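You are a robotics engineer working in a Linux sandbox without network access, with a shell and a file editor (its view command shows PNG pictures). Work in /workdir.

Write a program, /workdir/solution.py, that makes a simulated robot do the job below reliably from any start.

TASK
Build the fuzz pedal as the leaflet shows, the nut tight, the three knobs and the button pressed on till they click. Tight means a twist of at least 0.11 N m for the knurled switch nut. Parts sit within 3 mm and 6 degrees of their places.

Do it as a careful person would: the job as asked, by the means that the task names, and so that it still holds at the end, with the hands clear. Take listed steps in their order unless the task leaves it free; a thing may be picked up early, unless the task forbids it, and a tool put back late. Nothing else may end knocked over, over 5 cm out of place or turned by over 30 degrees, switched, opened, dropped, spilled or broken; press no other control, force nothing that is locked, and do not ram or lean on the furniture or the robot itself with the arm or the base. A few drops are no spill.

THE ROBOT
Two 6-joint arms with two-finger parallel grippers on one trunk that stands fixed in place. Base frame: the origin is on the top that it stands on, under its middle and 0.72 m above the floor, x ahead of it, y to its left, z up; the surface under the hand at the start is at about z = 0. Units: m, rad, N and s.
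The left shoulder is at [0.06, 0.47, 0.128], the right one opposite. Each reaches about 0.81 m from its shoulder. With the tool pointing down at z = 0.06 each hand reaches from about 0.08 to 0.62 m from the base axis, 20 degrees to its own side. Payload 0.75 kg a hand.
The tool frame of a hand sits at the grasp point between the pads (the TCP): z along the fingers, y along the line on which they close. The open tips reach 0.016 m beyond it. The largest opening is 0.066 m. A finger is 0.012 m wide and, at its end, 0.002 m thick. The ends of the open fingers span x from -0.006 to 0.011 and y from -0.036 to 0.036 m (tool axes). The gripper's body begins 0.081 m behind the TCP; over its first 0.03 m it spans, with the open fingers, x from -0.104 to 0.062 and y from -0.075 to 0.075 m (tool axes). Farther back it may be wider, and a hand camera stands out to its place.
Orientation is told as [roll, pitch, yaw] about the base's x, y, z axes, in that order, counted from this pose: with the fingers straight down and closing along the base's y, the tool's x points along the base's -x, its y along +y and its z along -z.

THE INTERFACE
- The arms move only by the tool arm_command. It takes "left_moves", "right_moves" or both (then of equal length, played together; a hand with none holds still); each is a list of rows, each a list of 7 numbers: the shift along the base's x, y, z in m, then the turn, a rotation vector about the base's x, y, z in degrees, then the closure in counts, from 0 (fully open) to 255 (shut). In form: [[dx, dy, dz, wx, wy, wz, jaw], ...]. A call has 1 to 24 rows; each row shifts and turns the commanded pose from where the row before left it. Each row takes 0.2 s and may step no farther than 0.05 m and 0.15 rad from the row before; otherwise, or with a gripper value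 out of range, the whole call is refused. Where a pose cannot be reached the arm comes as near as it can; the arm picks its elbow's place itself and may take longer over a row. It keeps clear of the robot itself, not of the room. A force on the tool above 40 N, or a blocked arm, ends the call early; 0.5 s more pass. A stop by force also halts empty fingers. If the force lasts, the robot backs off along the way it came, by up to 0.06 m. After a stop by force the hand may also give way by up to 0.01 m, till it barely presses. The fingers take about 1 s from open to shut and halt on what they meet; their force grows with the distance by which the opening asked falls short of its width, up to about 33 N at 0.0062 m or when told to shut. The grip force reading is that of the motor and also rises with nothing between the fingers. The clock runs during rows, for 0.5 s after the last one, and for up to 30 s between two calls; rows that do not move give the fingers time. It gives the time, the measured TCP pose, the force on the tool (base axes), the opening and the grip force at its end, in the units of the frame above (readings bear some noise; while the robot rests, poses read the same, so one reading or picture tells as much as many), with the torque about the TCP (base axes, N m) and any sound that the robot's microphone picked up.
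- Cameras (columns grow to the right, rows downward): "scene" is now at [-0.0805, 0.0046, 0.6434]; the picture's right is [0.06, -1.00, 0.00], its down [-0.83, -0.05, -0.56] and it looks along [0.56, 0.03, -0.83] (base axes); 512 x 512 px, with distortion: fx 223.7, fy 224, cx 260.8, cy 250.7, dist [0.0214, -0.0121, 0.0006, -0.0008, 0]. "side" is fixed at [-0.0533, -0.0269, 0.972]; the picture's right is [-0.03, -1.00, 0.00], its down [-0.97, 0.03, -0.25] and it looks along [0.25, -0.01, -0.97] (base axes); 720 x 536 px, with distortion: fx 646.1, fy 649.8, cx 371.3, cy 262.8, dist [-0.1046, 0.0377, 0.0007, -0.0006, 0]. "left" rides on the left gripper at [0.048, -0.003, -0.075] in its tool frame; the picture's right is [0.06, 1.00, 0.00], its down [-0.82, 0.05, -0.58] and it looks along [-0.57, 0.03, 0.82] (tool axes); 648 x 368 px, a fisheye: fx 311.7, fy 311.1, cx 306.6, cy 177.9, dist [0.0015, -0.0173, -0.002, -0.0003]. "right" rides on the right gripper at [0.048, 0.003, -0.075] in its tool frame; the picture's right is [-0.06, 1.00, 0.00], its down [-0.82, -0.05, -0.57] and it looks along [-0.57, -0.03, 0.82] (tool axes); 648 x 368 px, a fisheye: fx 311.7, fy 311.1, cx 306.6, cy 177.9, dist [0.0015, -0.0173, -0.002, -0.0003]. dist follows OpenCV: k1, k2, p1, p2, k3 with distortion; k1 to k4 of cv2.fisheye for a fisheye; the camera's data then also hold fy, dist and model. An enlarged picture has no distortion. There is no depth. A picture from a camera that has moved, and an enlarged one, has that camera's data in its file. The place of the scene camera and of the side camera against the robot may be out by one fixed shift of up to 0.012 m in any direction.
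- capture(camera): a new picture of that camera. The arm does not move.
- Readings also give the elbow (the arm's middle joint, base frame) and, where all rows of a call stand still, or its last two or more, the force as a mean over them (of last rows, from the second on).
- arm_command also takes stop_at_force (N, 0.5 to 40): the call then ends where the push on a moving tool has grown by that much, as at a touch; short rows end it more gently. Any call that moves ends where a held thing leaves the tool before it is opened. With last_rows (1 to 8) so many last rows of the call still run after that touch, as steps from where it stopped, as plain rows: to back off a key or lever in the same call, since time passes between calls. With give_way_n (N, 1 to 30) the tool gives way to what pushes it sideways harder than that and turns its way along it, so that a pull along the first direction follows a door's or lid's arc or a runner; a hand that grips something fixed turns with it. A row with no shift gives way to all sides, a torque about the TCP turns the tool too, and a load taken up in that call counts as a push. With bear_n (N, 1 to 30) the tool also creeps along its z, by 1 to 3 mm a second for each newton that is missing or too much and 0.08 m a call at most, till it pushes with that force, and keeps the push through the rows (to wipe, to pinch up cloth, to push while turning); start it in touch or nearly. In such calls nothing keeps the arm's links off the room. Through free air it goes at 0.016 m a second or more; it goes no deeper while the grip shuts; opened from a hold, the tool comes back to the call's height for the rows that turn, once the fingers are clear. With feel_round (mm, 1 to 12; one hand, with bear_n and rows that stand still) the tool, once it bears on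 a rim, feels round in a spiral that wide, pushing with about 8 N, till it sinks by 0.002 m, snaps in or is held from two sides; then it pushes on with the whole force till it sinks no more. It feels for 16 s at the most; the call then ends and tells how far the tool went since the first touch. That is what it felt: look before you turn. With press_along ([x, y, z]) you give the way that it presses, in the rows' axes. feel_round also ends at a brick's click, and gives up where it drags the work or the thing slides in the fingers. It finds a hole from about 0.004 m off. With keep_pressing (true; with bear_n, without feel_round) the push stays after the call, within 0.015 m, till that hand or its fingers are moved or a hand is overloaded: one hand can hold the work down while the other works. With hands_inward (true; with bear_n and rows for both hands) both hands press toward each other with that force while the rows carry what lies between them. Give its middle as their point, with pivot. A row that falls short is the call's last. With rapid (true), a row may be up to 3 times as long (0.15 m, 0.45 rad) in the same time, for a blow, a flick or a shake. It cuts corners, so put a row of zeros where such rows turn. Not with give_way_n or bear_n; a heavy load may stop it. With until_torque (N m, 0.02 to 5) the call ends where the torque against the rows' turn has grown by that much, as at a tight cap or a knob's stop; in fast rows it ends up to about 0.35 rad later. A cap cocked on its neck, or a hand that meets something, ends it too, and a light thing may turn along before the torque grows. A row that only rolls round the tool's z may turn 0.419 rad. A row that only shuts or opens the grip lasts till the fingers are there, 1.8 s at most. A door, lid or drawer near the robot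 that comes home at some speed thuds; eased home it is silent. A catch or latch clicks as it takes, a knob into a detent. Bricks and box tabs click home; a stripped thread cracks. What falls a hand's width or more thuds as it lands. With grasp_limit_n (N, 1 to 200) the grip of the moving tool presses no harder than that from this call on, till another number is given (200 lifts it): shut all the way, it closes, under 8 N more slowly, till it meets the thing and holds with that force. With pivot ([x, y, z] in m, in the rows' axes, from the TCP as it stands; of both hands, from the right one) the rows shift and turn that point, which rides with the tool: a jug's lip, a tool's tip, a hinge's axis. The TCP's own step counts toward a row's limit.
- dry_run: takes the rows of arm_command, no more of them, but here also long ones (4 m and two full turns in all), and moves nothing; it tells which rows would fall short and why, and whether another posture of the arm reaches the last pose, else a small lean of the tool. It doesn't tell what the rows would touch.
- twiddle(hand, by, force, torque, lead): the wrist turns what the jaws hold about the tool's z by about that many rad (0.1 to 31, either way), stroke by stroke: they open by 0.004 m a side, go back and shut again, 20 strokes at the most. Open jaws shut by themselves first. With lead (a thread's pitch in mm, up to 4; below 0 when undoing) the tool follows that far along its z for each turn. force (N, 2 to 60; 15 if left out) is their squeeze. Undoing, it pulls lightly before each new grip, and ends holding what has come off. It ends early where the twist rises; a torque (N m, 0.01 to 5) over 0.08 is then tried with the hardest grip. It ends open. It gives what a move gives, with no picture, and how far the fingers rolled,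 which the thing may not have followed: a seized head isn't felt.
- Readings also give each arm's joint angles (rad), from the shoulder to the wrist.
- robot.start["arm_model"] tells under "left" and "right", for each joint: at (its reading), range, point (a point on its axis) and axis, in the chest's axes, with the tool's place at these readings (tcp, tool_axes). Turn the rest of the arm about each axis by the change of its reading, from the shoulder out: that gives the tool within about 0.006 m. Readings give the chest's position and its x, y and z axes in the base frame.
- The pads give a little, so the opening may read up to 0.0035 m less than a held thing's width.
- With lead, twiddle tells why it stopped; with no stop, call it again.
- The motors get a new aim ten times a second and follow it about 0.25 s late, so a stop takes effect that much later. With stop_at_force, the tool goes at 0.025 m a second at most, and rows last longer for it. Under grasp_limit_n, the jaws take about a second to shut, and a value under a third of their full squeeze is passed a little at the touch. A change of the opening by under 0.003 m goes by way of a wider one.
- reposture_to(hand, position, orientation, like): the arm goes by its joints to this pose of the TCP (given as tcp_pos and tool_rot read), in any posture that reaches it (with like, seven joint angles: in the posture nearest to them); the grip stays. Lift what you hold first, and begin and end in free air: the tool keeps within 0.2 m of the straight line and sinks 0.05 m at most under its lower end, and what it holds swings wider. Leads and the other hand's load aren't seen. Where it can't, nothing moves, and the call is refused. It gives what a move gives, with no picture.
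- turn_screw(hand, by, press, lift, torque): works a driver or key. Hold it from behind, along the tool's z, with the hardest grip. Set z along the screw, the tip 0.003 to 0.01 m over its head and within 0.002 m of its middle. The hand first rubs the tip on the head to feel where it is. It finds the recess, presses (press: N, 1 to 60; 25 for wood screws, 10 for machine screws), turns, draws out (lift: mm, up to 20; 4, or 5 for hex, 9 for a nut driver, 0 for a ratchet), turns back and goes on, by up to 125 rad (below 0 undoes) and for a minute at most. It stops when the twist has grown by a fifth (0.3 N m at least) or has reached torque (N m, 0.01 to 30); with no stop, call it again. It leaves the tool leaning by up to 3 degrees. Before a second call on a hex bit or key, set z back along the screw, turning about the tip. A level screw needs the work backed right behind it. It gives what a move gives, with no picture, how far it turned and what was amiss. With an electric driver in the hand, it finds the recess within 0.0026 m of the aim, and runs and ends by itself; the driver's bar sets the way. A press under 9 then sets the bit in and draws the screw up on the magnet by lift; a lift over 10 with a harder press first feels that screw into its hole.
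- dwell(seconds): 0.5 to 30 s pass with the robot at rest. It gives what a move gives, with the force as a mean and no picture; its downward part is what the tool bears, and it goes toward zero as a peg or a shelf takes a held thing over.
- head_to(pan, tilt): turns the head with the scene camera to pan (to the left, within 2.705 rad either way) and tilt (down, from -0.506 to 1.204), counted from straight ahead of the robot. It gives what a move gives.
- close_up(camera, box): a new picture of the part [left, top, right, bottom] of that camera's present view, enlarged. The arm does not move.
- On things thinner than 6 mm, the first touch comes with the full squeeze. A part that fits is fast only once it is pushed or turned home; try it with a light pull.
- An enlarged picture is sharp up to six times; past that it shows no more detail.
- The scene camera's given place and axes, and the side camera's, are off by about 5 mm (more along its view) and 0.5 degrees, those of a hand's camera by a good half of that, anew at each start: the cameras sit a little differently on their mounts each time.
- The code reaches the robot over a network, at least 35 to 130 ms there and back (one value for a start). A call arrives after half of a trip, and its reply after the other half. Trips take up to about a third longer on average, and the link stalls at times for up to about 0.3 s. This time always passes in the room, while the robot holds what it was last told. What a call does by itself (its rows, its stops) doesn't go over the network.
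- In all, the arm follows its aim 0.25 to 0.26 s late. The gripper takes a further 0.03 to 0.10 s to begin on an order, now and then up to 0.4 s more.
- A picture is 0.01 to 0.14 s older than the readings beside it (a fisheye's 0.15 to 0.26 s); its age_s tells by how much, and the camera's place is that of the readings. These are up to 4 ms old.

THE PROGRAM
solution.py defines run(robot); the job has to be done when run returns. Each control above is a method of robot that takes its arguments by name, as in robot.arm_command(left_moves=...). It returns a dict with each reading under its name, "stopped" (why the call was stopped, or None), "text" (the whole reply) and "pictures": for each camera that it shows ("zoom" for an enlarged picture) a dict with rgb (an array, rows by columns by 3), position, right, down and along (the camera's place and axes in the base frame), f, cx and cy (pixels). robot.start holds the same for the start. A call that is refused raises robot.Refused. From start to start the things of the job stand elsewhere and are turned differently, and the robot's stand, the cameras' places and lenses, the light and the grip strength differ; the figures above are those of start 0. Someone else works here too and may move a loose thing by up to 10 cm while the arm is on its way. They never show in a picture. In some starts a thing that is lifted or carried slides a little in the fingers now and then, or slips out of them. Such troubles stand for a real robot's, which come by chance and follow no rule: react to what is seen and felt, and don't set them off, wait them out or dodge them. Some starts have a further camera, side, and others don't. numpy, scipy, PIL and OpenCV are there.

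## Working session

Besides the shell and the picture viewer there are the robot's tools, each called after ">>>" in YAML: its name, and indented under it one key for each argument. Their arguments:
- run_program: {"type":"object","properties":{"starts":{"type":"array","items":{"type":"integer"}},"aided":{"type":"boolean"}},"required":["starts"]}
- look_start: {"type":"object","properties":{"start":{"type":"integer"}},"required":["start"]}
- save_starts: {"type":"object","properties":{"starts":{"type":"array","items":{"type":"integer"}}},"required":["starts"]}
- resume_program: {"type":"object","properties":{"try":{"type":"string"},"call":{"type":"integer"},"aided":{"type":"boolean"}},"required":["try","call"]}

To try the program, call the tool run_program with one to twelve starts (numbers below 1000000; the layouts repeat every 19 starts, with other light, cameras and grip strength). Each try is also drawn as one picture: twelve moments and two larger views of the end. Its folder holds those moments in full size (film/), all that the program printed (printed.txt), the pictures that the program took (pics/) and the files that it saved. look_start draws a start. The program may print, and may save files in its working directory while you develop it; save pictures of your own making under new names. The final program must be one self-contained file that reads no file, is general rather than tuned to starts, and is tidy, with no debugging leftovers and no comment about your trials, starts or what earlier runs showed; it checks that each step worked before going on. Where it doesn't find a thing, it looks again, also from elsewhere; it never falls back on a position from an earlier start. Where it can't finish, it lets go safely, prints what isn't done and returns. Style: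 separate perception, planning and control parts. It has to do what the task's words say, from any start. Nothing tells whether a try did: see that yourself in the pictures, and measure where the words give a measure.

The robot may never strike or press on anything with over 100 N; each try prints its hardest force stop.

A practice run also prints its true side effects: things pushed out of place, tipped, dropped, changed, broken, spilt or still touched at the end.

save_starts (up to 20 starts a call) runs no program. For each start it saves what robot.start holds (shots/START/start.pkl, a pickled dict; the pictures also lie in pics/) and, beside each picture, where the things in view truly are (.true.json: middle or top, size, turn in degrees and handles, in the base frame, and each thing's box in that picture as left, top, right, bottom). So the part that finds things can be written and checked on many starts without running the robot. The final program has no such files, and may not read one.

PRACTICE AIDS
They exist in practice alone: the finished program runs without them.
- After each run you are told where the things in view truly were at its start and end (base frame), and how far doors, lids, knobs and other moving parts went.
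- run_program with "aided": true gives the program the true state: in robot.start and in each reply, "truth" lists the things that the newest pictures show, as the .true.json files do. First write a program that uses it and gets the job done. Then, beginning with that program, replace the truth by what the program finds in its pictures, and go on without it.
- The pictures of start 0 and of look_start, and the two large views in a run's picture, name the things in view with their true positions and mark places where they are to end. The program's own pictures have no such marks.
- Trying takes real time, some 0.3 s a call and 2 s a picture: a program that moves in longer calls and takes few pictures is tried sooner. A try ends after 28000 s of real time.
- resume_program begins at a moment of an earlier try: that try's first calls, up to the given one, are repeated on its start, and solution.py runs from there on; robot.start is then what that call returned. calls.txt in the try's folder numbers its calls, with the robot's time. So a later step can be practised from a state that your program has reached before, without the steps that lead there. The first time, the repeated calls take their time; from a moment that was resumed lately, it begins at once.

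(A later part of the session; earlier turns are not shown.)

```bash
cd /workdir && cat src/35_belief.py src/40_survey.py src/45_eyes.py
```

```text
# ======================================================================================
# Perception: one joint estimate of where hands, cameras and things truly are
# ======================================================================================

class Belief:
    """A Kalman filter over a tree of frames whose root, None, is the robot's base frame.

    A hand hangs on its arm's read joint angles plus two unknown errors for each joint: a lasting
    bias, and a play that changes whenever the joint turns.
    """

    BIAS = np.array([15, 20, 20, 40, 40, 40]) * 1e-3
    PLAY = np.array([1.2, 1.5, 2.0, 4.0, 4.0, 4.0]) * 1e-3

    def __init__(self):
        self.parent, self.local, self.block = {}, {}, {}
        self.shapes, self.chains, self.angles = {}, {}, {}
        self.covariance = np.zeros((0, 0))

    def add_arm(self, hand, chain, angles):
        self.chains[hand], self.angles[hand] = chain, angles
        self.place(hand + " bias", None, np.zeros(6), np.diag(self.BIAS ** 2))
        self.place(hand + " play", None, np.zeros(6), np.diag(self.PLAY ** 2))
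        self.place(hand, None, pose(), spread(0.5 * MM, 0.15 * DEG))

    def place(self, name, parent, local, covariance):
        """Set a frame anew, forgetting what was known of it."""
        if name not in self.block:
            self.block[name] = slice(len(self.covariance), len(self.covariance) + 6)
            self.covariance = block_diag(self.covariance, covariance)
        block = self.block[name]
        self.covariance[block, :] = self.covariance[:, block] = 0
        self.covariance[block, block] = covariance
        self.parent[name], self.local[name] = parent, local

    def loosen(self, name, covariance):
        self.covariance[self.block[name], self.block[name]] += covariance

    def attach(self, name, parent):
        """Let a frame ride on another one from now on."""
        local, slopes = self._between(parent, name)
        change = np.eye(len(self.covariance))
        change[self.block[name]] = slopes
        self.covariance = change @ self.covariance @ change.T
        self.parent[name], self.local[name] = parent, local

    def arm_moved(self, hand, angles):
        kept = np.exp(-np.abs(angles - self.angles[hand]) / 0.04 - 0.02)
        block = self.block[hand + " play"]
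        self.covariance[block, :] *= kept[:, None]
        self.covariance[:, block] *= kept
        self.covariance[block, block] += np.diag((1 - kept ** 2) * self.PLAY ** 2)
        self.local[hand + " play"] *= kept
        self.angles[hand] = angles

    def true_chain(self, hand):
        """The arm's kinematics from read joint angles to where the fingers truly are."""
        chain = copy.copy(self.chains[hand])
        chain.zero = chain.zero - self.local[hand + " bias"] - self.local[hand + " play"]
        chain.tool = chain.tool @ self.local[hand]
        return chain

    def _frame(self, name):
        slopes = np.zeros((6, len(self.covariance)))
        if name is None:
            return pose(), slopes
        if name in self.chains:
            frame, by_joint = self.true_chain(name).jacobian(self.angles[name])
            slopes[:, self.block[name + " bias"]] = slopes[:, self.block[name + " play"]] = by_joint
        else:
            above, slopes = self._frame(self.parent[name])
            frame, slopes = above @ self.local[name], carried_over(self.local[name]) @ slopes
        slopes[:, self.block[name]] += np.eye(6)
        return frame, slopes

    def _between(self, outer, name):
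        (first, first_slopes), (second, second_slopes) = self._frame(outer), self._frame(name)
        between = inverse(first) @ second
        return between, second_slopes - carried_over(between) @ first_slopes

    def pose(self, name, outer=None):
        return self._between(outer, name)[0]

    def doubt(self, name, outer=None):
        slopes = self._between(outer, name)[1]
        return slopes @ self.covariance @ slopes.T

    def observe(self, name, outer, measured, information):
        """Take in a measurement of one frame's pose in another; it may leave directions open."""
        start, change = dict(self.local), np.zeros(len(self.covariance))
        for _ in range(3):
            between, slopes = self._between(outer, name)
            reach = self.covariance @ slopes.T
            gain = reach @ np.linalg.solve(np.eye(6) + information @ slopes @ reach, information)
            change = gain @ (offset(between, measured) + slopes @ change)
            for key, block in self.block.items():
                self.local[key] = start[key] + change[block] if start[key].ndim == 1 else nudged(start[key], change[block])
        self.covariance -= gain @ reach.T
        self.covariance = (self.covariance + self.covariance.T) / 2


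# ======================================================================================
# Perception: the table as the scene camera sees it
# ======================================================================================

# Redness, blueness and brightness against the green mat (logarithms), and how much each may differ.
COLOURS = {
    "mat": ((0, 0, -0.2), (0.06, 0.06, 0.6)),
    "tray": ((0.05, 0.19, 0), (0.04, 0.045, 0.3)),
    "base": ((0.14, 0.1, 0.3), (0.05, 0.04, 0.5)),
    "battery": ((0.22, -0.8, 0.35), (0.14, 0.4, 0.4)),
    "board": ((-0.37, -0.28, -0.5), (0.15, 0.15, 0.6)),
    "shell": ((0.68, -0.7, 0), (0.17, 0.25, 0.5)),
    "washer": ((0.11, 0.11, 0.5), (0.06, 0.05, 0.25)),
    "nut": ((0.15, 0.07, -0.15), (0.07, 0.04, 0.45)),
    "red": ((1.15, 0, -0.8), (0.3, 0.15, 0.6)),
    "cream": ((0.15, -0.04, 0.4), (0.08, 0.06, 0.3)),
    "blue": ((-0.22, 0.55, -0.3), (0.15, 0.15, 0.4)),
    "button": ((0.56, 0.8, -0.9), (0.15, 0.15, 0.8)),
}
LARGE = ("shell", "base", "board", "battery")
SMALL = ("button", "red", "blue", "washer", "cream", "nut")


def tones(light):
    return np.stack([light[..., 0] - light[..., 1], light[..., 2] - light[..., 1], light[..., 1]], -1)


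class TableMap:
    """Pictures laid flat on the table, in colours relative to the mat; rows run along x, columns along y."""

    CELL, LOW, SIZE, HEIGHT = 1.0 * MM, np.array([0.03, -0.5]), (540, 1040), 8 * MM

    def __init__(self, views, camera):
        self.views, self.camera = views, camera
        cells = self.place(np.indices(self.SIZE).reshape(2, -1).T)
        in_camera = apply(inverse(camera), cells)
        light, inset = np.zeros((*self.SIZE, 3), np.float32), np.zeros(self.SIZE)
        for view in views:
            pixels = view.project(in_camera).reshape(*self.SIZE, 2).astype(np.float32)
            depth = np.minimum(pixels, view.size - 1 - pixels).min(2)
            colours = cv2.remap(np.log(view.rgb.astype(np.float32) + 10), pixels, None, cv2.INTER_LINEAR)
            light[depth > inset], inset = colours[depth > inset], np.maximum(inset, depth)
        self.known = inset > 0
        self.colour = self.against_mat(cv2.GaussianBlur(light, (0, 0), 0.8))

    def place(self, cells):
        cells = np.atleast_2d(cells)
        return np.c_[self.LOW + cells * self.CELL, np.full(len(cells), self.HEIGHT)]

    def cells(self, points):
        """Where points above the table show in the map."""
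        eye = self.camera[:3, 3]
        flat = eye[:2] + (points[:, :2] - eye[:2]) * (eye[2] - self.HEIGHT) / (eye[2] - points[:, 2:])
        return (flat - self.LOW) / self.CELL

    def against_mat(self, light):
        """Redness, blueness and brightness (as logarithms) less those of the mat nearby."""
        colour = tones(light)
        coarse, known = colour[::4, ::4], self.known[::4, ::4]
        greenness = -coarse[..., :2].sum(2)
        usual = np.median(coarse[known & (greenness > np.percentile(greenness[known], 50))], 0)
        mat = np.broadcast_to(usual, coarse.shape)
        for tolerance, reach in (((0.07, 0.07, 0.6), 20), ((0.045, 0.045, 0.35), 12)):
            weight = cv2.erode((known & np.all(np.abs(coarse - mat) < tolerance, 2)).astype(np.float32), np.ones((3, 3)))
            mat = ((cv2.GaussianBlur(coarse * weight[..., None], (0, 0), reach) + 1e-3 * mat)
                   / (cv2.GaussianBlur(weight, (0, 0), reach)[..., None] + 1e-3))
        return colour - cv2.resize(mat.astype(np.float32), self.SIZE[::-1])

    def likeness(self, name):
        usual, tolerance = np.float32(COLOURS[name])
        return self.known * np.exp(-0.25 * (((self.colour - usual) / tolerance) ** 2).sum(2) ** 2)

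    def spots(self, name, count):
        """The likeliest places of a part by colour and size: (likeness, point on the map's plane)."""
        like = self.likeness(name)
        size = np.ptp(PARTS[name].shape.corners(), axis=0)[:2].min() / self.CELL
        if name in LARGE:
            response = cv2.GaussianBlur(like, (0, 0), 0.3 * size)
        else:
            radius = np.hypot(*np.mgrid[-22:23, -22:23]) / (size / 2)
            body = (radius < 1) & (radius > 0.6 * (name in ("washer", "nut")))
            rest = ~body & (np.abs(radius - 1.2) > 0.2) & (radius < 1.8)
            response = cv2.filter2D(like, -1, np.float32(body / body.sum() - rest / rest.sum()))
        peaks = np.argwhere((response == cv2.dilate(response, np.ones((25, 25)))) & (response > 0.08))
        strengths = response[tuple(peaks.T)]
        return [(strengths[k], self.place(peaks[k])[0]) for k in np.argsort(-strengths)[:count]]

    def trays(self):
        """The middle, turn and size (mm) of each grey tray."""
        grey = cv2.morphologyEx(np.uint8(self.likeness("tray") > 0.4), cv2.MORPH_OPEN, np.ones((7, 7)))
        for outline in cv2.findContours(grey, cv2.RETR_EXTERNAL, cv2.CHAIN_APPROX_SIMPLE)[0]:
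            if cv2.contourArea(outline) > 5000:
                middle, size, turn = cv2.minAreaRect(outline[:, 0, ::-1].copy())
                yield self.place(np.array(middle))[0], turn * DEG, np.array(size) + 8

    def back_edge(self):
        """How far ahead the mat is free: up to the leaflets, or else as far as the map goes."""
        share = (self.likeness("mat") > 0.3)[:, 480:900].mean(1)
        covered = np.flatnonzero((share < 0.12) & (np.arange(len(share)) > 280))
        return self.place(np.array([covered[0] if len(covered) else len(share), 520]))[0]

    def view_of(self, point):
        """The picture that has the point farthest from its border."""
        seen = apply(inverse(self.camera), [point])
        return max(self.views, key=lambda view: np.minimum(view.project(seen), view.size - view.project(seen)).min())

    def raised(self, point, height):
        """The place at this height that shows where a point of the map's plane does."""
        eye = self.camera[:3, 3]
        return eye + (point - eye) * (eye[2] - height) / (eye[2] - point[2])


class Survey:
    """Finds things on the table, mainly with the scene camera, and enters them in the belief."""

    NAME = "scene camera"

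    def __init__(self, robot, belief):
        self.robot, self.belief = robot, belief
        robot.head_to(pan=0.0, tilt=1.1)
        self.whole = View(robot.capture(camera="scene")["pictures"]["scene"])
        belief.place(self.NAME, None, self.whole.frame, spread(8 * MM, 0.5 * DEG))
        self.back, self.mistaken = np.inf, []

    def picture(self, points):
        """An enlarged picture that takes in these points."""
        pixels = self.whole.project(apply(inverse(self.whole.frame), points))
        box = np.clip([pixels.min(0), pixels.max(0)], 0, self.whole.size - 1)
        return View(self.robot.close_up(camera="scene", box=[int(edge) for edge in box.ravel()])["pictures"]["zoom"])

    def table_map(self):
        views = [self.picture([(x, y + side, 0) for x in xs for side in (-0.17, 0.17)])
                 for xs in ((0.02, 0.32), (0.22, 0.6)) for y in (-0.33, -0.1, 0.13, 0.36)]
        return TableMap(views, self.belief.pose(self.NAME))

    def enter(self, name, shape, frame, covariance, camera, height_doubt):
        """Enter a thing as seen from a camera, whose errors it shares; its distance follows from its height."""
        seen = inverse(self.belief.pose(camera)) @ frame
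        sight = np.r_[unit(seen[:3, :3].T @ seen[:3, 3]), 0, 0, 0]
        self.belief.shapes[name] = shape
        self.belief.place(name, camera, seen, covariance + 0.1 ** 2 * np.outer(sight, sight))
        self.belief.attach(name, None)
        upward = np.r_[frame[2, :3], 0, 0, 0]
        self.belief.observe(name, None, frame, np.outer(upward, upward) / height_doubt ** 2)

    def furnish(self, table):
        """Enter what stays where it is: the trays, the leaflets and the microphone."""
        close = spread(1 * MM, 0.01 * DEG)
        for k, (middle, turn, size) in enumerate(table.trays()):
            self.enter(f"tray {k}", tray_shape(*size), pose(middle * (1, 1, 0), rot(turn * EZ)), close, self.NAME, 1 * MM)
        edge = table.raised(table.back_edge(), 0.0)
        self.enter("leaflets", leaflet_shape(), pose(edge), close, self.NAME, 1 * MM)
        self.back = edge[0]
        self.enter("microphone", pillar((38, 212, 350), (35, 350, 480)), pose(self.microphone()), close, self.NAME, 1 * MM)

    def microphone(self):
        """The spot under the microphone: a dark rod that hangs in front of the bright leaflets."""
        view = self.picture([(self.back + x, y, z) for x in (-0.1, 0) for y in (-0.35, 0.35) for z in (0.15, 0.36)])
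        spots = np.array([(x, y, 0) for x in self.back - np.arange(0, 0.08, 0.004) for y in np.arange(-0.35, 0.35, 0.004)])

        def light(offsets):
            points = spots[:, None] + np.array(offsets) * MM
            return np.log(colours_at(view, inverse(self.belief.pose(self.NAME)), points)[..., 1] + 10)

        inside = light([(0, y, z) for y in (-15, 0, 15) for z in (215, 235, 260, 290, 320)])
        below = light([(0, y, z) for y in (-10, 0, 10) for z in (185, 195)])
        beside = np.maximum(*(light([(0, y, z) for z in (235, 250, 265, 280)]).mean(1) for y in (-31, 31)))
        return spots[np.argmax(below.mean(1) + beside - inside.mean(1) - np.percentile(inside, 85, axis=1))]

    def floor_at(self, point):
        """The height of what lies under a point: a tray's top or the mat."""
        for name, shape in self.belief.shapes.items():
            if name.startswith("tray") and shape.distance(apply(inverse(self.belief.pose(name)), [(*point[:2], 4 * MM)])) < 0:
                return 8 * MM
        return 0.0

    def is_free(self, table, point, name):
        """Whether a spot of the map can show this part rather than something known to be there."""
        for other, shape in self.belief.shapes.items():
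            if other in PARTS and other != name and not (other in SMALL and name in LARGE):
                back = inverse(self.belief.pose(other))
                if shape.hides(apply(back, [table.raised(point, -0.01)]), apply(back, table.camera[:3, 3]), 2 * MM)[0]:
                    return False
        return (table.raised(point, 0.03)[0] < self.back - 0.005 and np.hypot(*point[:2]) > 0.06
                and all(np.hypot(*(point - place)[:2]) > 0.02 for other, place in self.mistaken if other == name))

    def fit_large(self, table, name, point):
        """The best fit of a large part's edges at a spot, whichever way it is turned."""
        shape, view, back = PARTS[name].shape, table.view_of(point), inverse(table.camera)
        lift = 0.5 * self.floor_at(point) + 2 * MM
        middle = table.raised(point, lift + {"shell": 0.024, "battery": 0.014}.get(name, 0.003)) * (1, 1, 0) + lift * EZ
        radius = 0.3 * np.ptp(shape.corners(), axis=0).max() * view.f / np.linalg.norm(middle - table.camera[:3, 3])
        slid = [slide(view, shape, back @ frame, radius, 0) for frame in spun(pose(middle), range(0, 360, 8))]
        tilt = 0.5 if name == "base" else 4 if name == "shell" else 8
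        covariance = spread(3 * MM, np.array([tilt, tilt, 3]) * DEG)
        fits = [locate(view, shape, [seen], covariance, keep=2) for _, seen in sorted(slid, key=lambda entry: -entry[0])[:5]]
        return max(fits, key=lambda fit: fit.score)

    def find(self, table, name, camera=NAME):
        """Enter a part where the map shows it; returns whether it does."""
        spots = [spot for spot in table.spots(name, 12) if self.is_free(table, spot[1], name)]
        spots = [point for strength, point in spots[:3] if strength > max(0.6 * spots[0][0], 0.15)]
        if not spots:
            return False
        if name in LARGE:
            fit = max((self.fit_large(table, name, point) for point in spots), key=lambda fit: fit.score)
            if fit.score < 0.35:
                return False
            frame = table.camera @ fit.seen
            height = 0.0 if name == "base" else self.floor_at(frame[:3, 3]) / 2 + 3 * MM
            frame[:3, 3] = table.raised(frame[:3, 3], height)
            self.enter(name, PARTS[name].shape, frame, spread(2 * MM, np.array([7, 7, 4]) * DEG), camera, 5 * MM)
        else:
            shape = knob_shape(pointer=False) if name in SHAFTS else PARTS[name].shape
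            height = self.floor_at(spots[0]) * (2 if name == "washer" else 1)
            place = table.raised(spots[0], height + 1.3 * shape.middle()[2]) * (1, 1, 0) + height * EZ
            self.enter(name, shape, pose(place), spread(2.5 * MM, np.array([9, 9, 1]) * DEG), camera, 4 * MM)
        return True


# ======================================================================================
# Perception: looking with a hand's camera
# ======================================================================================

class HandCamera:
    """Takes enlarged pictures from one hand and works what they show into the belief."""

    def __init__(self, robot, belief, hand):
        picture = robot.start["pictures"][hand]
        self.robot, self.belief, self.hand, self.name = robot, belief, hand, hand + " camera"
        self.f, self.centre = picture["f"], np.array([picture["cx"], picture["cy"]])
        self.size = np.array(picture["rgb"].shape[1::-1])
        self.mount = inverse(read_pose(robot.start, hand)) @ camera_frame(picture)
        belief.place(self.name, hand, self.mount, spread(3.5 * MM, 0.35 * DEG))

    def pixels(self, points):
        """Where points of the camera frame lie in the whole fisheye picture."""
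        aside = np.linalg.norm(points[:, :2], axis=1, keepdims=True)
        return self.centre + self.f * np.arctan2(aside, points[:, 2:]) * unit(points[:, :2])

    def snap(self, name):
        """A picture of as much of the thing as can be in sight, wherever it may be."""
        seen = self.belief.pose(name, self.name)
        points = self.belief.shapes[name].edges(inverse(seen)[:3, 3])[0]
        for shape, frame, margin in self.blockers(name):
            back = inverse(frame)
            open_view = ~shape.hides(apply(back @ seen, points), back[:3, 3], margin - 1.5 * MM)
            points = points[open_view] if open_view.sum() > 10 else points
        spots = self.pixels(apply(seen, points))
        doubt = np.sqrt(np.linalg.eigvalsh(self.belief.doubt(name, self.name)[:3, :3])[-1])
        slack = 8 + 3 * self.f * doubt / np.linalg.norm(seen[:3, 3])
        limits = np.maximum(self.centre - 210, 0), np.minimum(self.centre + 210, self.size - 1)
        low, high = np.clip(spots.min(0) - slack, *limits), np.clip(spots.max(0) + slack, *limits)
        half = np.maximum((high - low) / 2, 55)
        middle = np.clip((low + high) / 2, half, self.size - half - 1)
        return self.close_up([*(middle - half), *(middle + half)])

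    def close_up(self, box):
        view = View(self.robot.close_up(camera=self.hand, box=[int(edge) for edge in box])["pictures"]["zoom"])
        chain = self.belief.chains[self.hand]
        angles = chain.solve(view.frame @ inverse(self.mount), self.belief.angles[self.hand])
        if angles is not None:
            self.belief.arm_moved(self.hand, angles)
        return view

    def blockers(self, name):
        """What may stand between the camera and the thing."""
        found = []
        place = self.belief.pose(name)[:3, 3]
        for other, shape in self.belief.shapes.items():
            if other != name and (other in PARTS or other == self.hand) and (name, other) != ("switch", "base"):
                if np.linalg.norm(self.belief.pose(other)[:3, 3] - place) < 0.2:
                    touching = {self.belief.parent[other], other} & {self.belief.parent[name], name} - {None}
                    margin = 0.8 * MM if other == self.hand else -0.2 * MM if touching else 1.0 * MM
                    found.append((shape, self.belief.pose(other, self.name), margin))
        return found

    def fit(self, view, name, turns=(0,), slack=0.0):
        """The thing's best fit in the view, sought round where it is believed to be."""
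        prior = self.belief.pose(name, self.name)
        covariance = 1.5 * self.belief.doubt(name, self.name) + spread(0.2 * MM, 0.3 * DEG) + slack
        priors = [prior @ pose(rotation=rot(EZ * turn)) for turn in turns]
        return locate(view, self.belief.shapes[name], priors, covariance, self.blockers(name))

    def take_in(self, name, fit):
        """Work a fit into the belief, allowing for the model's own errors."""
        sight = fit.seen[:3, :3].T @ fit.seen[:3, 3]
        floor = spread(0.06 * MM, 0.15 * DEG)
        floor[:3, :3] += np.outer(sight, sight) * 0.003 ** 2
        information = fit.information @ np.linalg.inv(np.eye(6) + floor @ fit.information)
        self.belief.observe(name, self.name, fit.seen, information)

    def surprise(self, name, fit):
        """The squared distance, in standard deviations, of a fit from what was believed."""
        error = offset(self.belief.pose(name, self.name), fit.seen)
        doubt = self.belief.doubt(name, self.name) + spread(0.25 * MM, 0.3 * DEG)
        return error @ np.linalg.solve(np.eye(6) + fit.information @ doubt, fit.information @ error)

    def look(self, *names):
        """Measure these things, each in a picture of its own; returns those that were seen."""
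        seen = []
        for name in names:
            fit = self.fit(self.snap(name), name)
            if fit.score > 0.5 and fit.support > 12 and self.surprise(name, fit) < 40:
                self.take_in(name, fit)
                seen.append(name)
        return seen

    def find_fingers(self):
        """Learn how the camera sits on the hand from the open fingers in its picture."""
        view = self.close_up([*(self.centre - 160), *(self.centre + 160)])
        fit = self.fit(view, self.hand)
        if fit.score > 0.5:
            self.belief.observe(self.hand, self.name, fit.seen, fit.information)
        return fit.score > 0.5
```

```bash
cd /workdir && cat src/50_kinematics.py src/55_room.py src/60_grasps.py src/70_arm.py
```

```text
# ======================================================================================
# Planning: kinematics
# ======================================================================================

DOWN = np.diag([-1.0, 1.0, -1.0])


def read_pose(readings, hand):
    turn = Rotation.from_euler("xyz", readings[hand + "_tool_rot"]).as_matrix()
    return pose(readings[hand + "_tcp_pos"], turn @ DOWN)


class Chain:
    """The six joints of one arm, from the model that the robot gives of itself."""

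    def __init__(self, start, hand):
        model = start["arm_model"][hand]
        self.used = [k for k, axis in enumerate(model["axis"]) if np.any(axis)]
        chest = pose(start["chest position"], np.array(start["chest axes"]).T)
        self.zero = np.array(model["at"])[self.used]
        self.low, self.high = np.array(model["range"])[self.used].T
        self.points = apply(chest, np.array(model["point"])[self.used])
        self.axes = unit(np.array(model["axis"])[self.used]) @ chest[:3, :3].T
        left, _, right = np.linalg.svd(np.array(model["tool_axes"]).T)
        self.tool = chest @ pose(model["tcp"], left @ right)

    def links(self, angles):
        """The tool's pose, and a point on each joint's axis with that axis."""
        turn, shift = np.eye(3), np.zeros(3)
        points, axes = np.zeros((6, 3)), np.zeros((6, 3))
        for k, change in enumerate(angles - self.zero):
            points[k], axes[k] = turn @ self.points[k] + shift, turn @ self.axes[k]
            turn = turn @ rot(self.axes[k] * change)
            shift = points[k] - turn @ self.points[k]
        return pose(shift, turn) @ self.tool, points, axes

    def forward(self, angles):
        return self.links(angles)[0]

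    def jacobian(self, angles):
        """The tool's pose, and its step (in its own axes) for a turn of each joint."""
        tool, points, axes = self.links(angles)
        return tool, np.c_[np.cross(axes, tool[:3, 3] - points) @ tool[:3, :3], axes @ tool[:3, :3]].T

    def solve(self, target, near):
        """Joint angles that reach the pose, found from a posture nearby; None if there are none."""
        angles = np.array(near, float)
        for _ in range(20):
            tool, slopes = self.jacobian(angles)
            error = offset(tool, target)
            if np.abs(error).max() < 2e-5:
                return angles
            step = np.linalg.solve(slopes.T @ slopes + 1e-7 * np.eye(6), slopes.T @ error)
            angles += step * min(1.0, 0.5 / np.abs(step).max())
        return None

    def posture(self, target, near=None):
        """Joint angles for the pose with the elbow up and bent and every joint well in range, or None."""
        wrist = target[:3, 3] - 0.2 * target[:3, 2] - self.points[1]
        if np.linalg.norm(wrist) > 0.59:
            return None
        fresh = near is None
        if fresh:
            near = np.array([self.axes[0, 2] * np.arctan2(wrist[1], wrist[0]), 0.2, 1.6, 0.0, 1.3, 0.0])
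            tool, slopes = self.jacobian(near)
            near[5] = np.sign(slopes[5, 5]) * yaw_of(inverse(tool) @ target)
        angles = self.solve(target, near)
        if angles is None:
            return None
        if fresh:
            angles[5] = wrap(angles[5])
        fits = np.all((angles > self.low + 0.15) & (angles < self.high - 0.15))
        return angles if fits and angles[2] > 0.55 and angles[4] > 0.25 else None

    def line(self, start, end, spacing=0.02):
        """Postures that take the tool straight from one to the other, the last joint turning evenly."""
        first, last = (self.forward(np.r_[angles[:5], 0]) for angles in (start, end))
        count = 1 + int(max(np.linalg.norm(last[:3, 3] - first[:3, 3]) / spacing, np.abs(end - start).max() / 0.25))
        postures, near = [], np.r_[start[:5], 0]
        for share in np.arange(1, count + 1) / count:
            near = self.solve(blend(first, last, share), near)
            if near is None or np.any((near < self.low) | (near > self.high)):
                return None
            postures.append(near + (0, 0, 0, 0, 0, start[5] + share * (end[5] - start[5])))
        return postures


# ======================================================================================
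# Planning: clearance and routes
# ======================================================================================

HAND_BALLS = np.array([(48, 0, -75, 17), (-72, 0, -118, 38), (0, 0, -135, 42), (0, 0, -170, 42), (0, 0, -205, 45)]
                      + [(0, y, -98, 32) for y in (-52, -26, 0, 26, 52)]) * MM


@functools.lru_cache(maxsize=64)
def hand_balls(opening):
    """Balls (x, y, z, radius) in the tool frame that stand for the hand at an opening in millimetres."""
    fingers = [(2.4 + x * (5 + 0.35 * up), side * (opening / 2 + out), 16 - up, 0)
               for up in (0, 3, 6, 10, 14, 19, 25, 32, 40, 50, 60, 72) for side in (-1, 1)
               for x in (-1, -0.5, 0, 0.5, 1) for out in (0.1 * up, min(1.5 + 0.35 * up, 22))]
    return np.vstack([np.array(fingers) * MM, HAND_BALLS])


def load_balls(shape, in_tool):
    """Points on the box round a carried part, in the tool frame."""
    low, high = shape.bounds()
    grid = [np.linspace(a, b, 2 + int((b - a) / 0.015)) for a, b in zip(low, high)]
    points = apply(in_tool, list(itertools.product(*grid)))
    return np.c_[points, np.zeros(len(points))]


class Room:
    """The things that stand about, as they are now believed to stand."""

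    def __init__(self, belief, without=()):
        self.things = []
        for name, shape in belief.shapes.items():
            if name not in (*HANDS, *without) and belief.parent[name] not in HANDS:
                frame, (low, high) = belief.pose(name), shape.bounds()
                self.things.append((shape, inverse(frame), apply(frame, shape.middle()), np.linalg.norm(high - low) / 2))

    def gap(self, frame, balls, most=0.03):
        """The least distance between the things and these balls, given in a frame."""
        points, gap = apply(frame, balls[:, :3]), most
        for shape, back, middle, radius in self.things:
            near = np.linalg.norm(points - middle, axis=1) - balls[:, 3] < radius + gap
            if near.any():
                gap = min(gap, (shape.distance(apply(back, points[near])) - balls[near, 3]).min())
        return gap

    def arm_gap(self, chain, angles, balls):
        """The clearance of hand and forearm; the fingertips may come down to the table."""
        tool, points, _ = chain.links(angles)
        forearm = np.c_[np.linspace(points[4], points[2], 8), np.full(8, 0.045)]
        over_table = apply(tool, balls[:, :3])[:, 2] - balls[:, 3]
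        over_table[balls[:, 2] > 0] += 4 * MM
        return min(self.gap(tool, balls), self.gap(pose(), forearm), over_table.min())


def ready_pose(hand, x=0.22, y=0.24, z=0.13):
    """The tool pointing down on the hand's own side, with the camera facing the middle of the table."""
    side = 1 if hand == "left" else -1
    return pose((x, side * y, z), rot(-side * 45 * DEG * EZ) @ DOWN)


def route(room, chain, hand, start, end, balls):
    """The lowest and straightest way between two postures that keeps clear, or the best there is."""
    ends = [chain.forward(angles) for angles in (start, end)]
    wanted = min(0.015, *(room.arm_gap(chain, angles, balls) - 0.001 for angles in (start, end)))
    top, best = max(frame[2, 3] for frame in ends), (-np.inf, None)
    for detour, rise in itertools.product((None, (0.2, 0.2), (0.22, 0.05)), (None, 0.0, 0.025, 0.05, 0.09)):
        stops = [start, end]
        if rise is not None:
            stops[1:1] = [chain.solve(shifted(frame, (top + rise - frame[2, 3]) * EZ), angles)
                          for frame, angles in zip(ends, (start, end))]
        if detour is not None:
            middle = chain.posture(ready_pose(hand, *detour, max(top + (rise or 0), 0.09)))
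            stops.insert(len(stops) // 2, None if middle is None else np.r_[middle[:5], (start[5] + end[5]) / 2])
        if any(stop is None for stop in stops):
            continue
        legs = [chain.line(a, b) for a, b in zip(stops, stops[1:])]
        if all(leg is not None for leg in legs):
            postures = sum(legs, [])
            gap = min(room.arm_gap(chain, angles, balls) for angles in postures)
            if gap >= wanted:
                return postures
            best = max(best, (gap, postures), key=lambda entry: entry[0])
    return best[1] if best[0] > min(wanted, 0.0) - 0.002 else None


# ======================================================================================
# Planning: grasps and places
# ======================================================================================

LEANS = (0, 10, -10, 20, -20, 30, -30, 40, -40)


@dataclass
class Grasp:
    hand: str
    tool: np.ndarray        # the tool's pose in the part's frame
    width: float            # of the part between the pads (mm)
    opening: float          # of the fingers on the way in (mm)
    goal: np.ndarray        # the pose in which the part is to be set down
    cost: float


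def backed(tool, distance):
    return tool @ pose((0, 0, -distance))


def gripping_pose(grip, turn, lean):
    return pose(np.array(grip.centre) * MM, rot(turn * DEG * EZ) @ DOWN @ rot(lean * DEG * EY)) @ pose(-PADS)


def lean_cost(tool):
    return (np.arccos(np.clip(-tool[2, 2], -1, 1)) / (20 * DEG)) ** 2


def stance_cost(room, chain, tool, opening, lift):
    """How awkward it is to stand at this tool pose and to leave it by `lift`; inf where it cannot be."""
    raised = chain.posture(shifted(tool, lift))
    angles = None if raised is None else chain.posture(tool, raised)
    if angles is None:
        return np.inf
    gap = min(room.arm_gap(chain, posture, hand_balls(opening)) for posture in (angles, (angles + raised) / 2, raised))
    if gap < 1.0 * MM:
        return np.inf
    return (lean_cost(tool) + (max(1.2 - raised[2], 0) / 0.3) ** 2 + (max(6 * MM - gap, 0) / (2.5 * MM)) ** 2
            + 0.05 * angles[5] ** 2 + 10 * max(abs(angles[5]) - 2.5, 0))


def choose_grasp(belief, name, goals, hands=HANDS):
    """The handiest grasp that both takes the part from where it lies and sets it at one of the goals.

    `goals` lists (cost, pose) for the part.
    """
    part, lying, room = PARTS[name], belief.pose(name), Room(belief, [name])
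    chains, known = {hand: belief.true_chain(hand) for hand in hands}, {}

    def setting_cost(hand, tool, width):
        key = (hand, width, *np.round(tool[:3].ravel(), 4) + 0.0)
        if key not in known:
            known[key] = stance_cost(room, chains[hand], tool, min(width + 5, FULL_OPENING), 0.06 * EZ)
        return known[key]

    best = Grasp(None, None, 0, 0, None, np.inf)
    for lean, hand, grip in itertools.product(LEANS, hands, part.grips):
        least = min(lean_cost(goal @ gripping_pose(grip, 0, lean)) + extra for extra, goal in goals)
        for turn in grip.turns:
            in_part = gripping_pose(grip, turn, lean)
            tool = lying @ in_part
            for opening, cost in ((min(grip.width + 14, FULL_OPENING), 0.0), (min(grip.width + 8, FULL_OPENING), 1.0)):
                if cost + lean_cost(tool) + least < best.cost:
                    cost += stance_cost(room, chains[hand], tool, opening, -0.05 * tool[:3, 2])
                    for extra, goal in goals:
                        if cost + extra + lean_cost(goal @ in_part) < best.cost:
                            total = cost + extra + setting_cost(hand, goal @ in_part, grip.width)
                            if total < best.cost:
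                                best = Grasp(hand, in_part, grip.width, opening, goal, total)
    return best if best.hand else None


def seat_of(name):
    return pose(np.array(PARTS[name].seat) * MM)


# ======================================================================================
# Control: one arm
# ======================================================================================

class Trouble(Exception):
    """A step did not go as planned."""


class Arm:
    """Moves one hand to poses of the belief, allowing for the friction in its joints."""

    FRICTION = np.array([3, 13, 4.5, 3.5, 4, 4]) * 1e-3     # by how much a turning joint trails its aim
    SMALLEST = np.array([0.5, 1.5, 1.2, 1.2, 1.5, 1.2]) * 1e-3

    def __init__(self, robot, belief, hand):
        self.robot, self.belief, self.hand = robot, belief, hand
        self.chain = Chain(robot.start, hand)
        belief.add_arm(hand, self.chain, self.read_angles(robot.start))
        self.camera = HandCamera(robot, belief, hand)
        self.aim, self.sag = self.angles.copy(), np.zeros(6)
        self.opening = FULL_OPENING
        self.note(robot.start)

    @property
    def angles(self):
        return self.belief.angles[self.hand]

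    @property
    def tool(self):
        return self.belief.pose(self.hand)

    @property
    def load(self):
        return next((name for name in PARTS if self.belief.parent.get(name) == self.hand), None)

    def read_angles(self, reply):
        rough = np.array(reply[self.hand + "_joint angles"])[self.chain.used]
        fine = self.chain.solve(read_pose(reply, self.hand), rough)
        return fine if fine is not None and np.abs(fine - rough).max() < 0.02 else rough

    def note(self, reply):
        self.reply, self.width = reply, reply[self.hand + "_gripper_width"] / MM
        self.force = np.array(reply[self.hand + "_force"])
        self.belief.shapes[self.hand] = finger_shape(FULL_OPENING if self.width > 65.3 else round(self.width, 1))
        self.belief.arm_moved(self.hand, self.read_angles(reply))

    def send(self, aims, still=0, **options):
        """One call through these aims for the joints; returns why it was stopped, if it was."""
        jaw = float(np.clip(255 * (1 - self.opening / FULL_OPENING), 0, 255))
        frames = [self.chain.forward(angles) for angles in (self.aim, *aims)]
        rows = [[*(b[:3, 3] - a[:3, 3]).tolist(), *(rotvec(b[:3, :3] @ a[:3, :3].T) / DEG).tolist(), jaw]
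                for a, b in zip(frames, frames[1:])] + [[0.0] * 6 + [jaw]] * still
        self.note(self.robot.arm_command(**{self.hand + "_moves": rows}, **options))
        if self.reply["stopped"] or "bear_n" in options:
            self.aim = self.angles.copy()
        elif len(aims):
            self.aim = aims[-1]
            self.sag = np.clip(self.sag, self.aim - self.angles - self.FRICTION, self.aim - self.angles + self.FRICTION)
        return self.reply["stopped"]

    def follow(self, postures, speed=0.18, still=0, **options):
        """Go through the postures, starting and stopping gently; returns why it was stopped, if it was."""
        path = np.array([self.angles, *postures])
        frames = [self.chain.forward(angles) for angles in path]
        steps = np.array([offset(a, b) for a, b in zip(frames, frames[1:])])
        rows = np.maximum(np.linalg.norm(steps[:, :3], axis=1) / (0.2 * speed), np.linalg.norm(steps[:, 3:], axis=1) / 0.125)
        along = np.r_[0, np.cumsum(rows + 1e-9)]
        calls, before = int(np.ceil(along[-1] / 20)), self.angles
        for call in range(calls):
            count = int(np.ceil(along[-1] / calls)) + 2 * (along[-1] > 1)
            pace = np.minimum(1, np.minimum(np.arange(1, count + 1), np.arange(count, 0, -1)) / 3 + 0.2)
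            aims, lead = [], self.aim - self.angles
            for mark in (call + np.cumsum(pace) / pace.sum()) * along[-1] / calls:
                angles = np.array([np.interp(mark, along, joint) for joint in path.T])
                turning = np.abs(angles - before) > self.SMALLEST
                lead = np.where(turning, self.sag + self.FRICTION * np.sign(angles - before), lead)
                before = np.where(turning, angles, before)
                aims.append(angles + lead)
            if self.send(aims, still * (call == calls - 1), **options):
                return self.reply["stopped"]
        return None

    def balls(self):
        balls = hand_balls(round(self.width))
        if self.load is None:
            return balls
        return np.vstack([balls, load_balls(self.belief.shapes[self.load], self.belief.pose(self.load, self.hand))])

    def travel(self, target):
        """Go to a tool pose through free air."""
        chain = self.belief.true_chain(self.hand)
        end = chain.posture(target)
        postures = None if end is None else route(Room(self.belief), chain, self.hand, self.angles, end, self.balls())
        if postures is None:
            raise Trouble(f"the {self.hand} hand has no free way")
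        if self.follow(postures, still=1):
            raise Trouble(f"the {self.hand} hand was stopped on its way: {self.reply['stopped']}")

    def glide(self, target, speed=0.06, **options):
        """Go straight to a tool pose nearby; returns why it was stopped, if it was."""
        chain = self.belief.true_chain(self.hand)
        end = chain.solve(target, self.angles)
        postures = None if end is None else chain.line(self.angles, end)
        if postures is None:
            raise Trouble(f"the {self.hand} hand cannot reach")
        return self.follow(postures, speed, **options)

    def miss(self, target):
        """The shift of the pads and the turn, both in base axes, that would bring the tool to the target."""
        tool = self.tool
        return np.r_[apply(target, PADS) - apply(tool, PADS), rotvec(target[:3, :3] @ tool[:3, :3].T)]

    def settle(self, target, across=0.8 * MM, height=2.0 * MM, angle=1.2 * DEG, tries=8):
        """Correct the tool's pose till it is this near the target; the demand eases with each try.

        The shoulder has by far the most friction, so it is not turned back where the other joints
        can do the work.
        """
        allowed = np.array([across, across, height, angle, angle, angle])
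        for attempt in range(tries):
            error = self.miss(target) / allowed
            if max(np.hypot(*error[:2]), abs(error[2]), np.linalg.norm(error[3:])) < 1 + 0.06 * attempt:
                return
            tool, points, axes = self.belief.true_chain(self.hand).links(self.angles)
            slopes = np.c_[np.cross(axes, apply(tool, PADS) - points), axes].T / allowed[:, None]
            step = np.linalg.lstsq(slopes, error, rcond=None)[0]
            others = np.linalg.lstsq(slopes * (1, 0, 1, 1, 1, 1), error, rcond=None)[0]
            if step[1] < 0 and np.linalg.norm(slopes @ others - error) < 0.8:
                step = others
            if self.follow([self.angles + step], 0.06, still=1):
                raise Trouble(f"the {self.hand} hand was stopped: {self.reply['stopped']}")

    def roll(self, angle, step=0.4, **options):
        """Turn the last joint alone; a positive angle is clockwise for one who looks along the fingers."""
        sense = np.sign(self.chain.jacobian(self.angles)[1][5, 5])
        count = int(np.ceil(abs(angle) / step))
        turns = sense * angle * np.arange(1, count + 1) / count
        return self.send([self.aim + (0, 0, 0, 0, 0, turn) for turn in turns], **options)

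    def set_jaws(self, opening, **options):
        self.opening = opening
        self.send([], still=1, **options)
```

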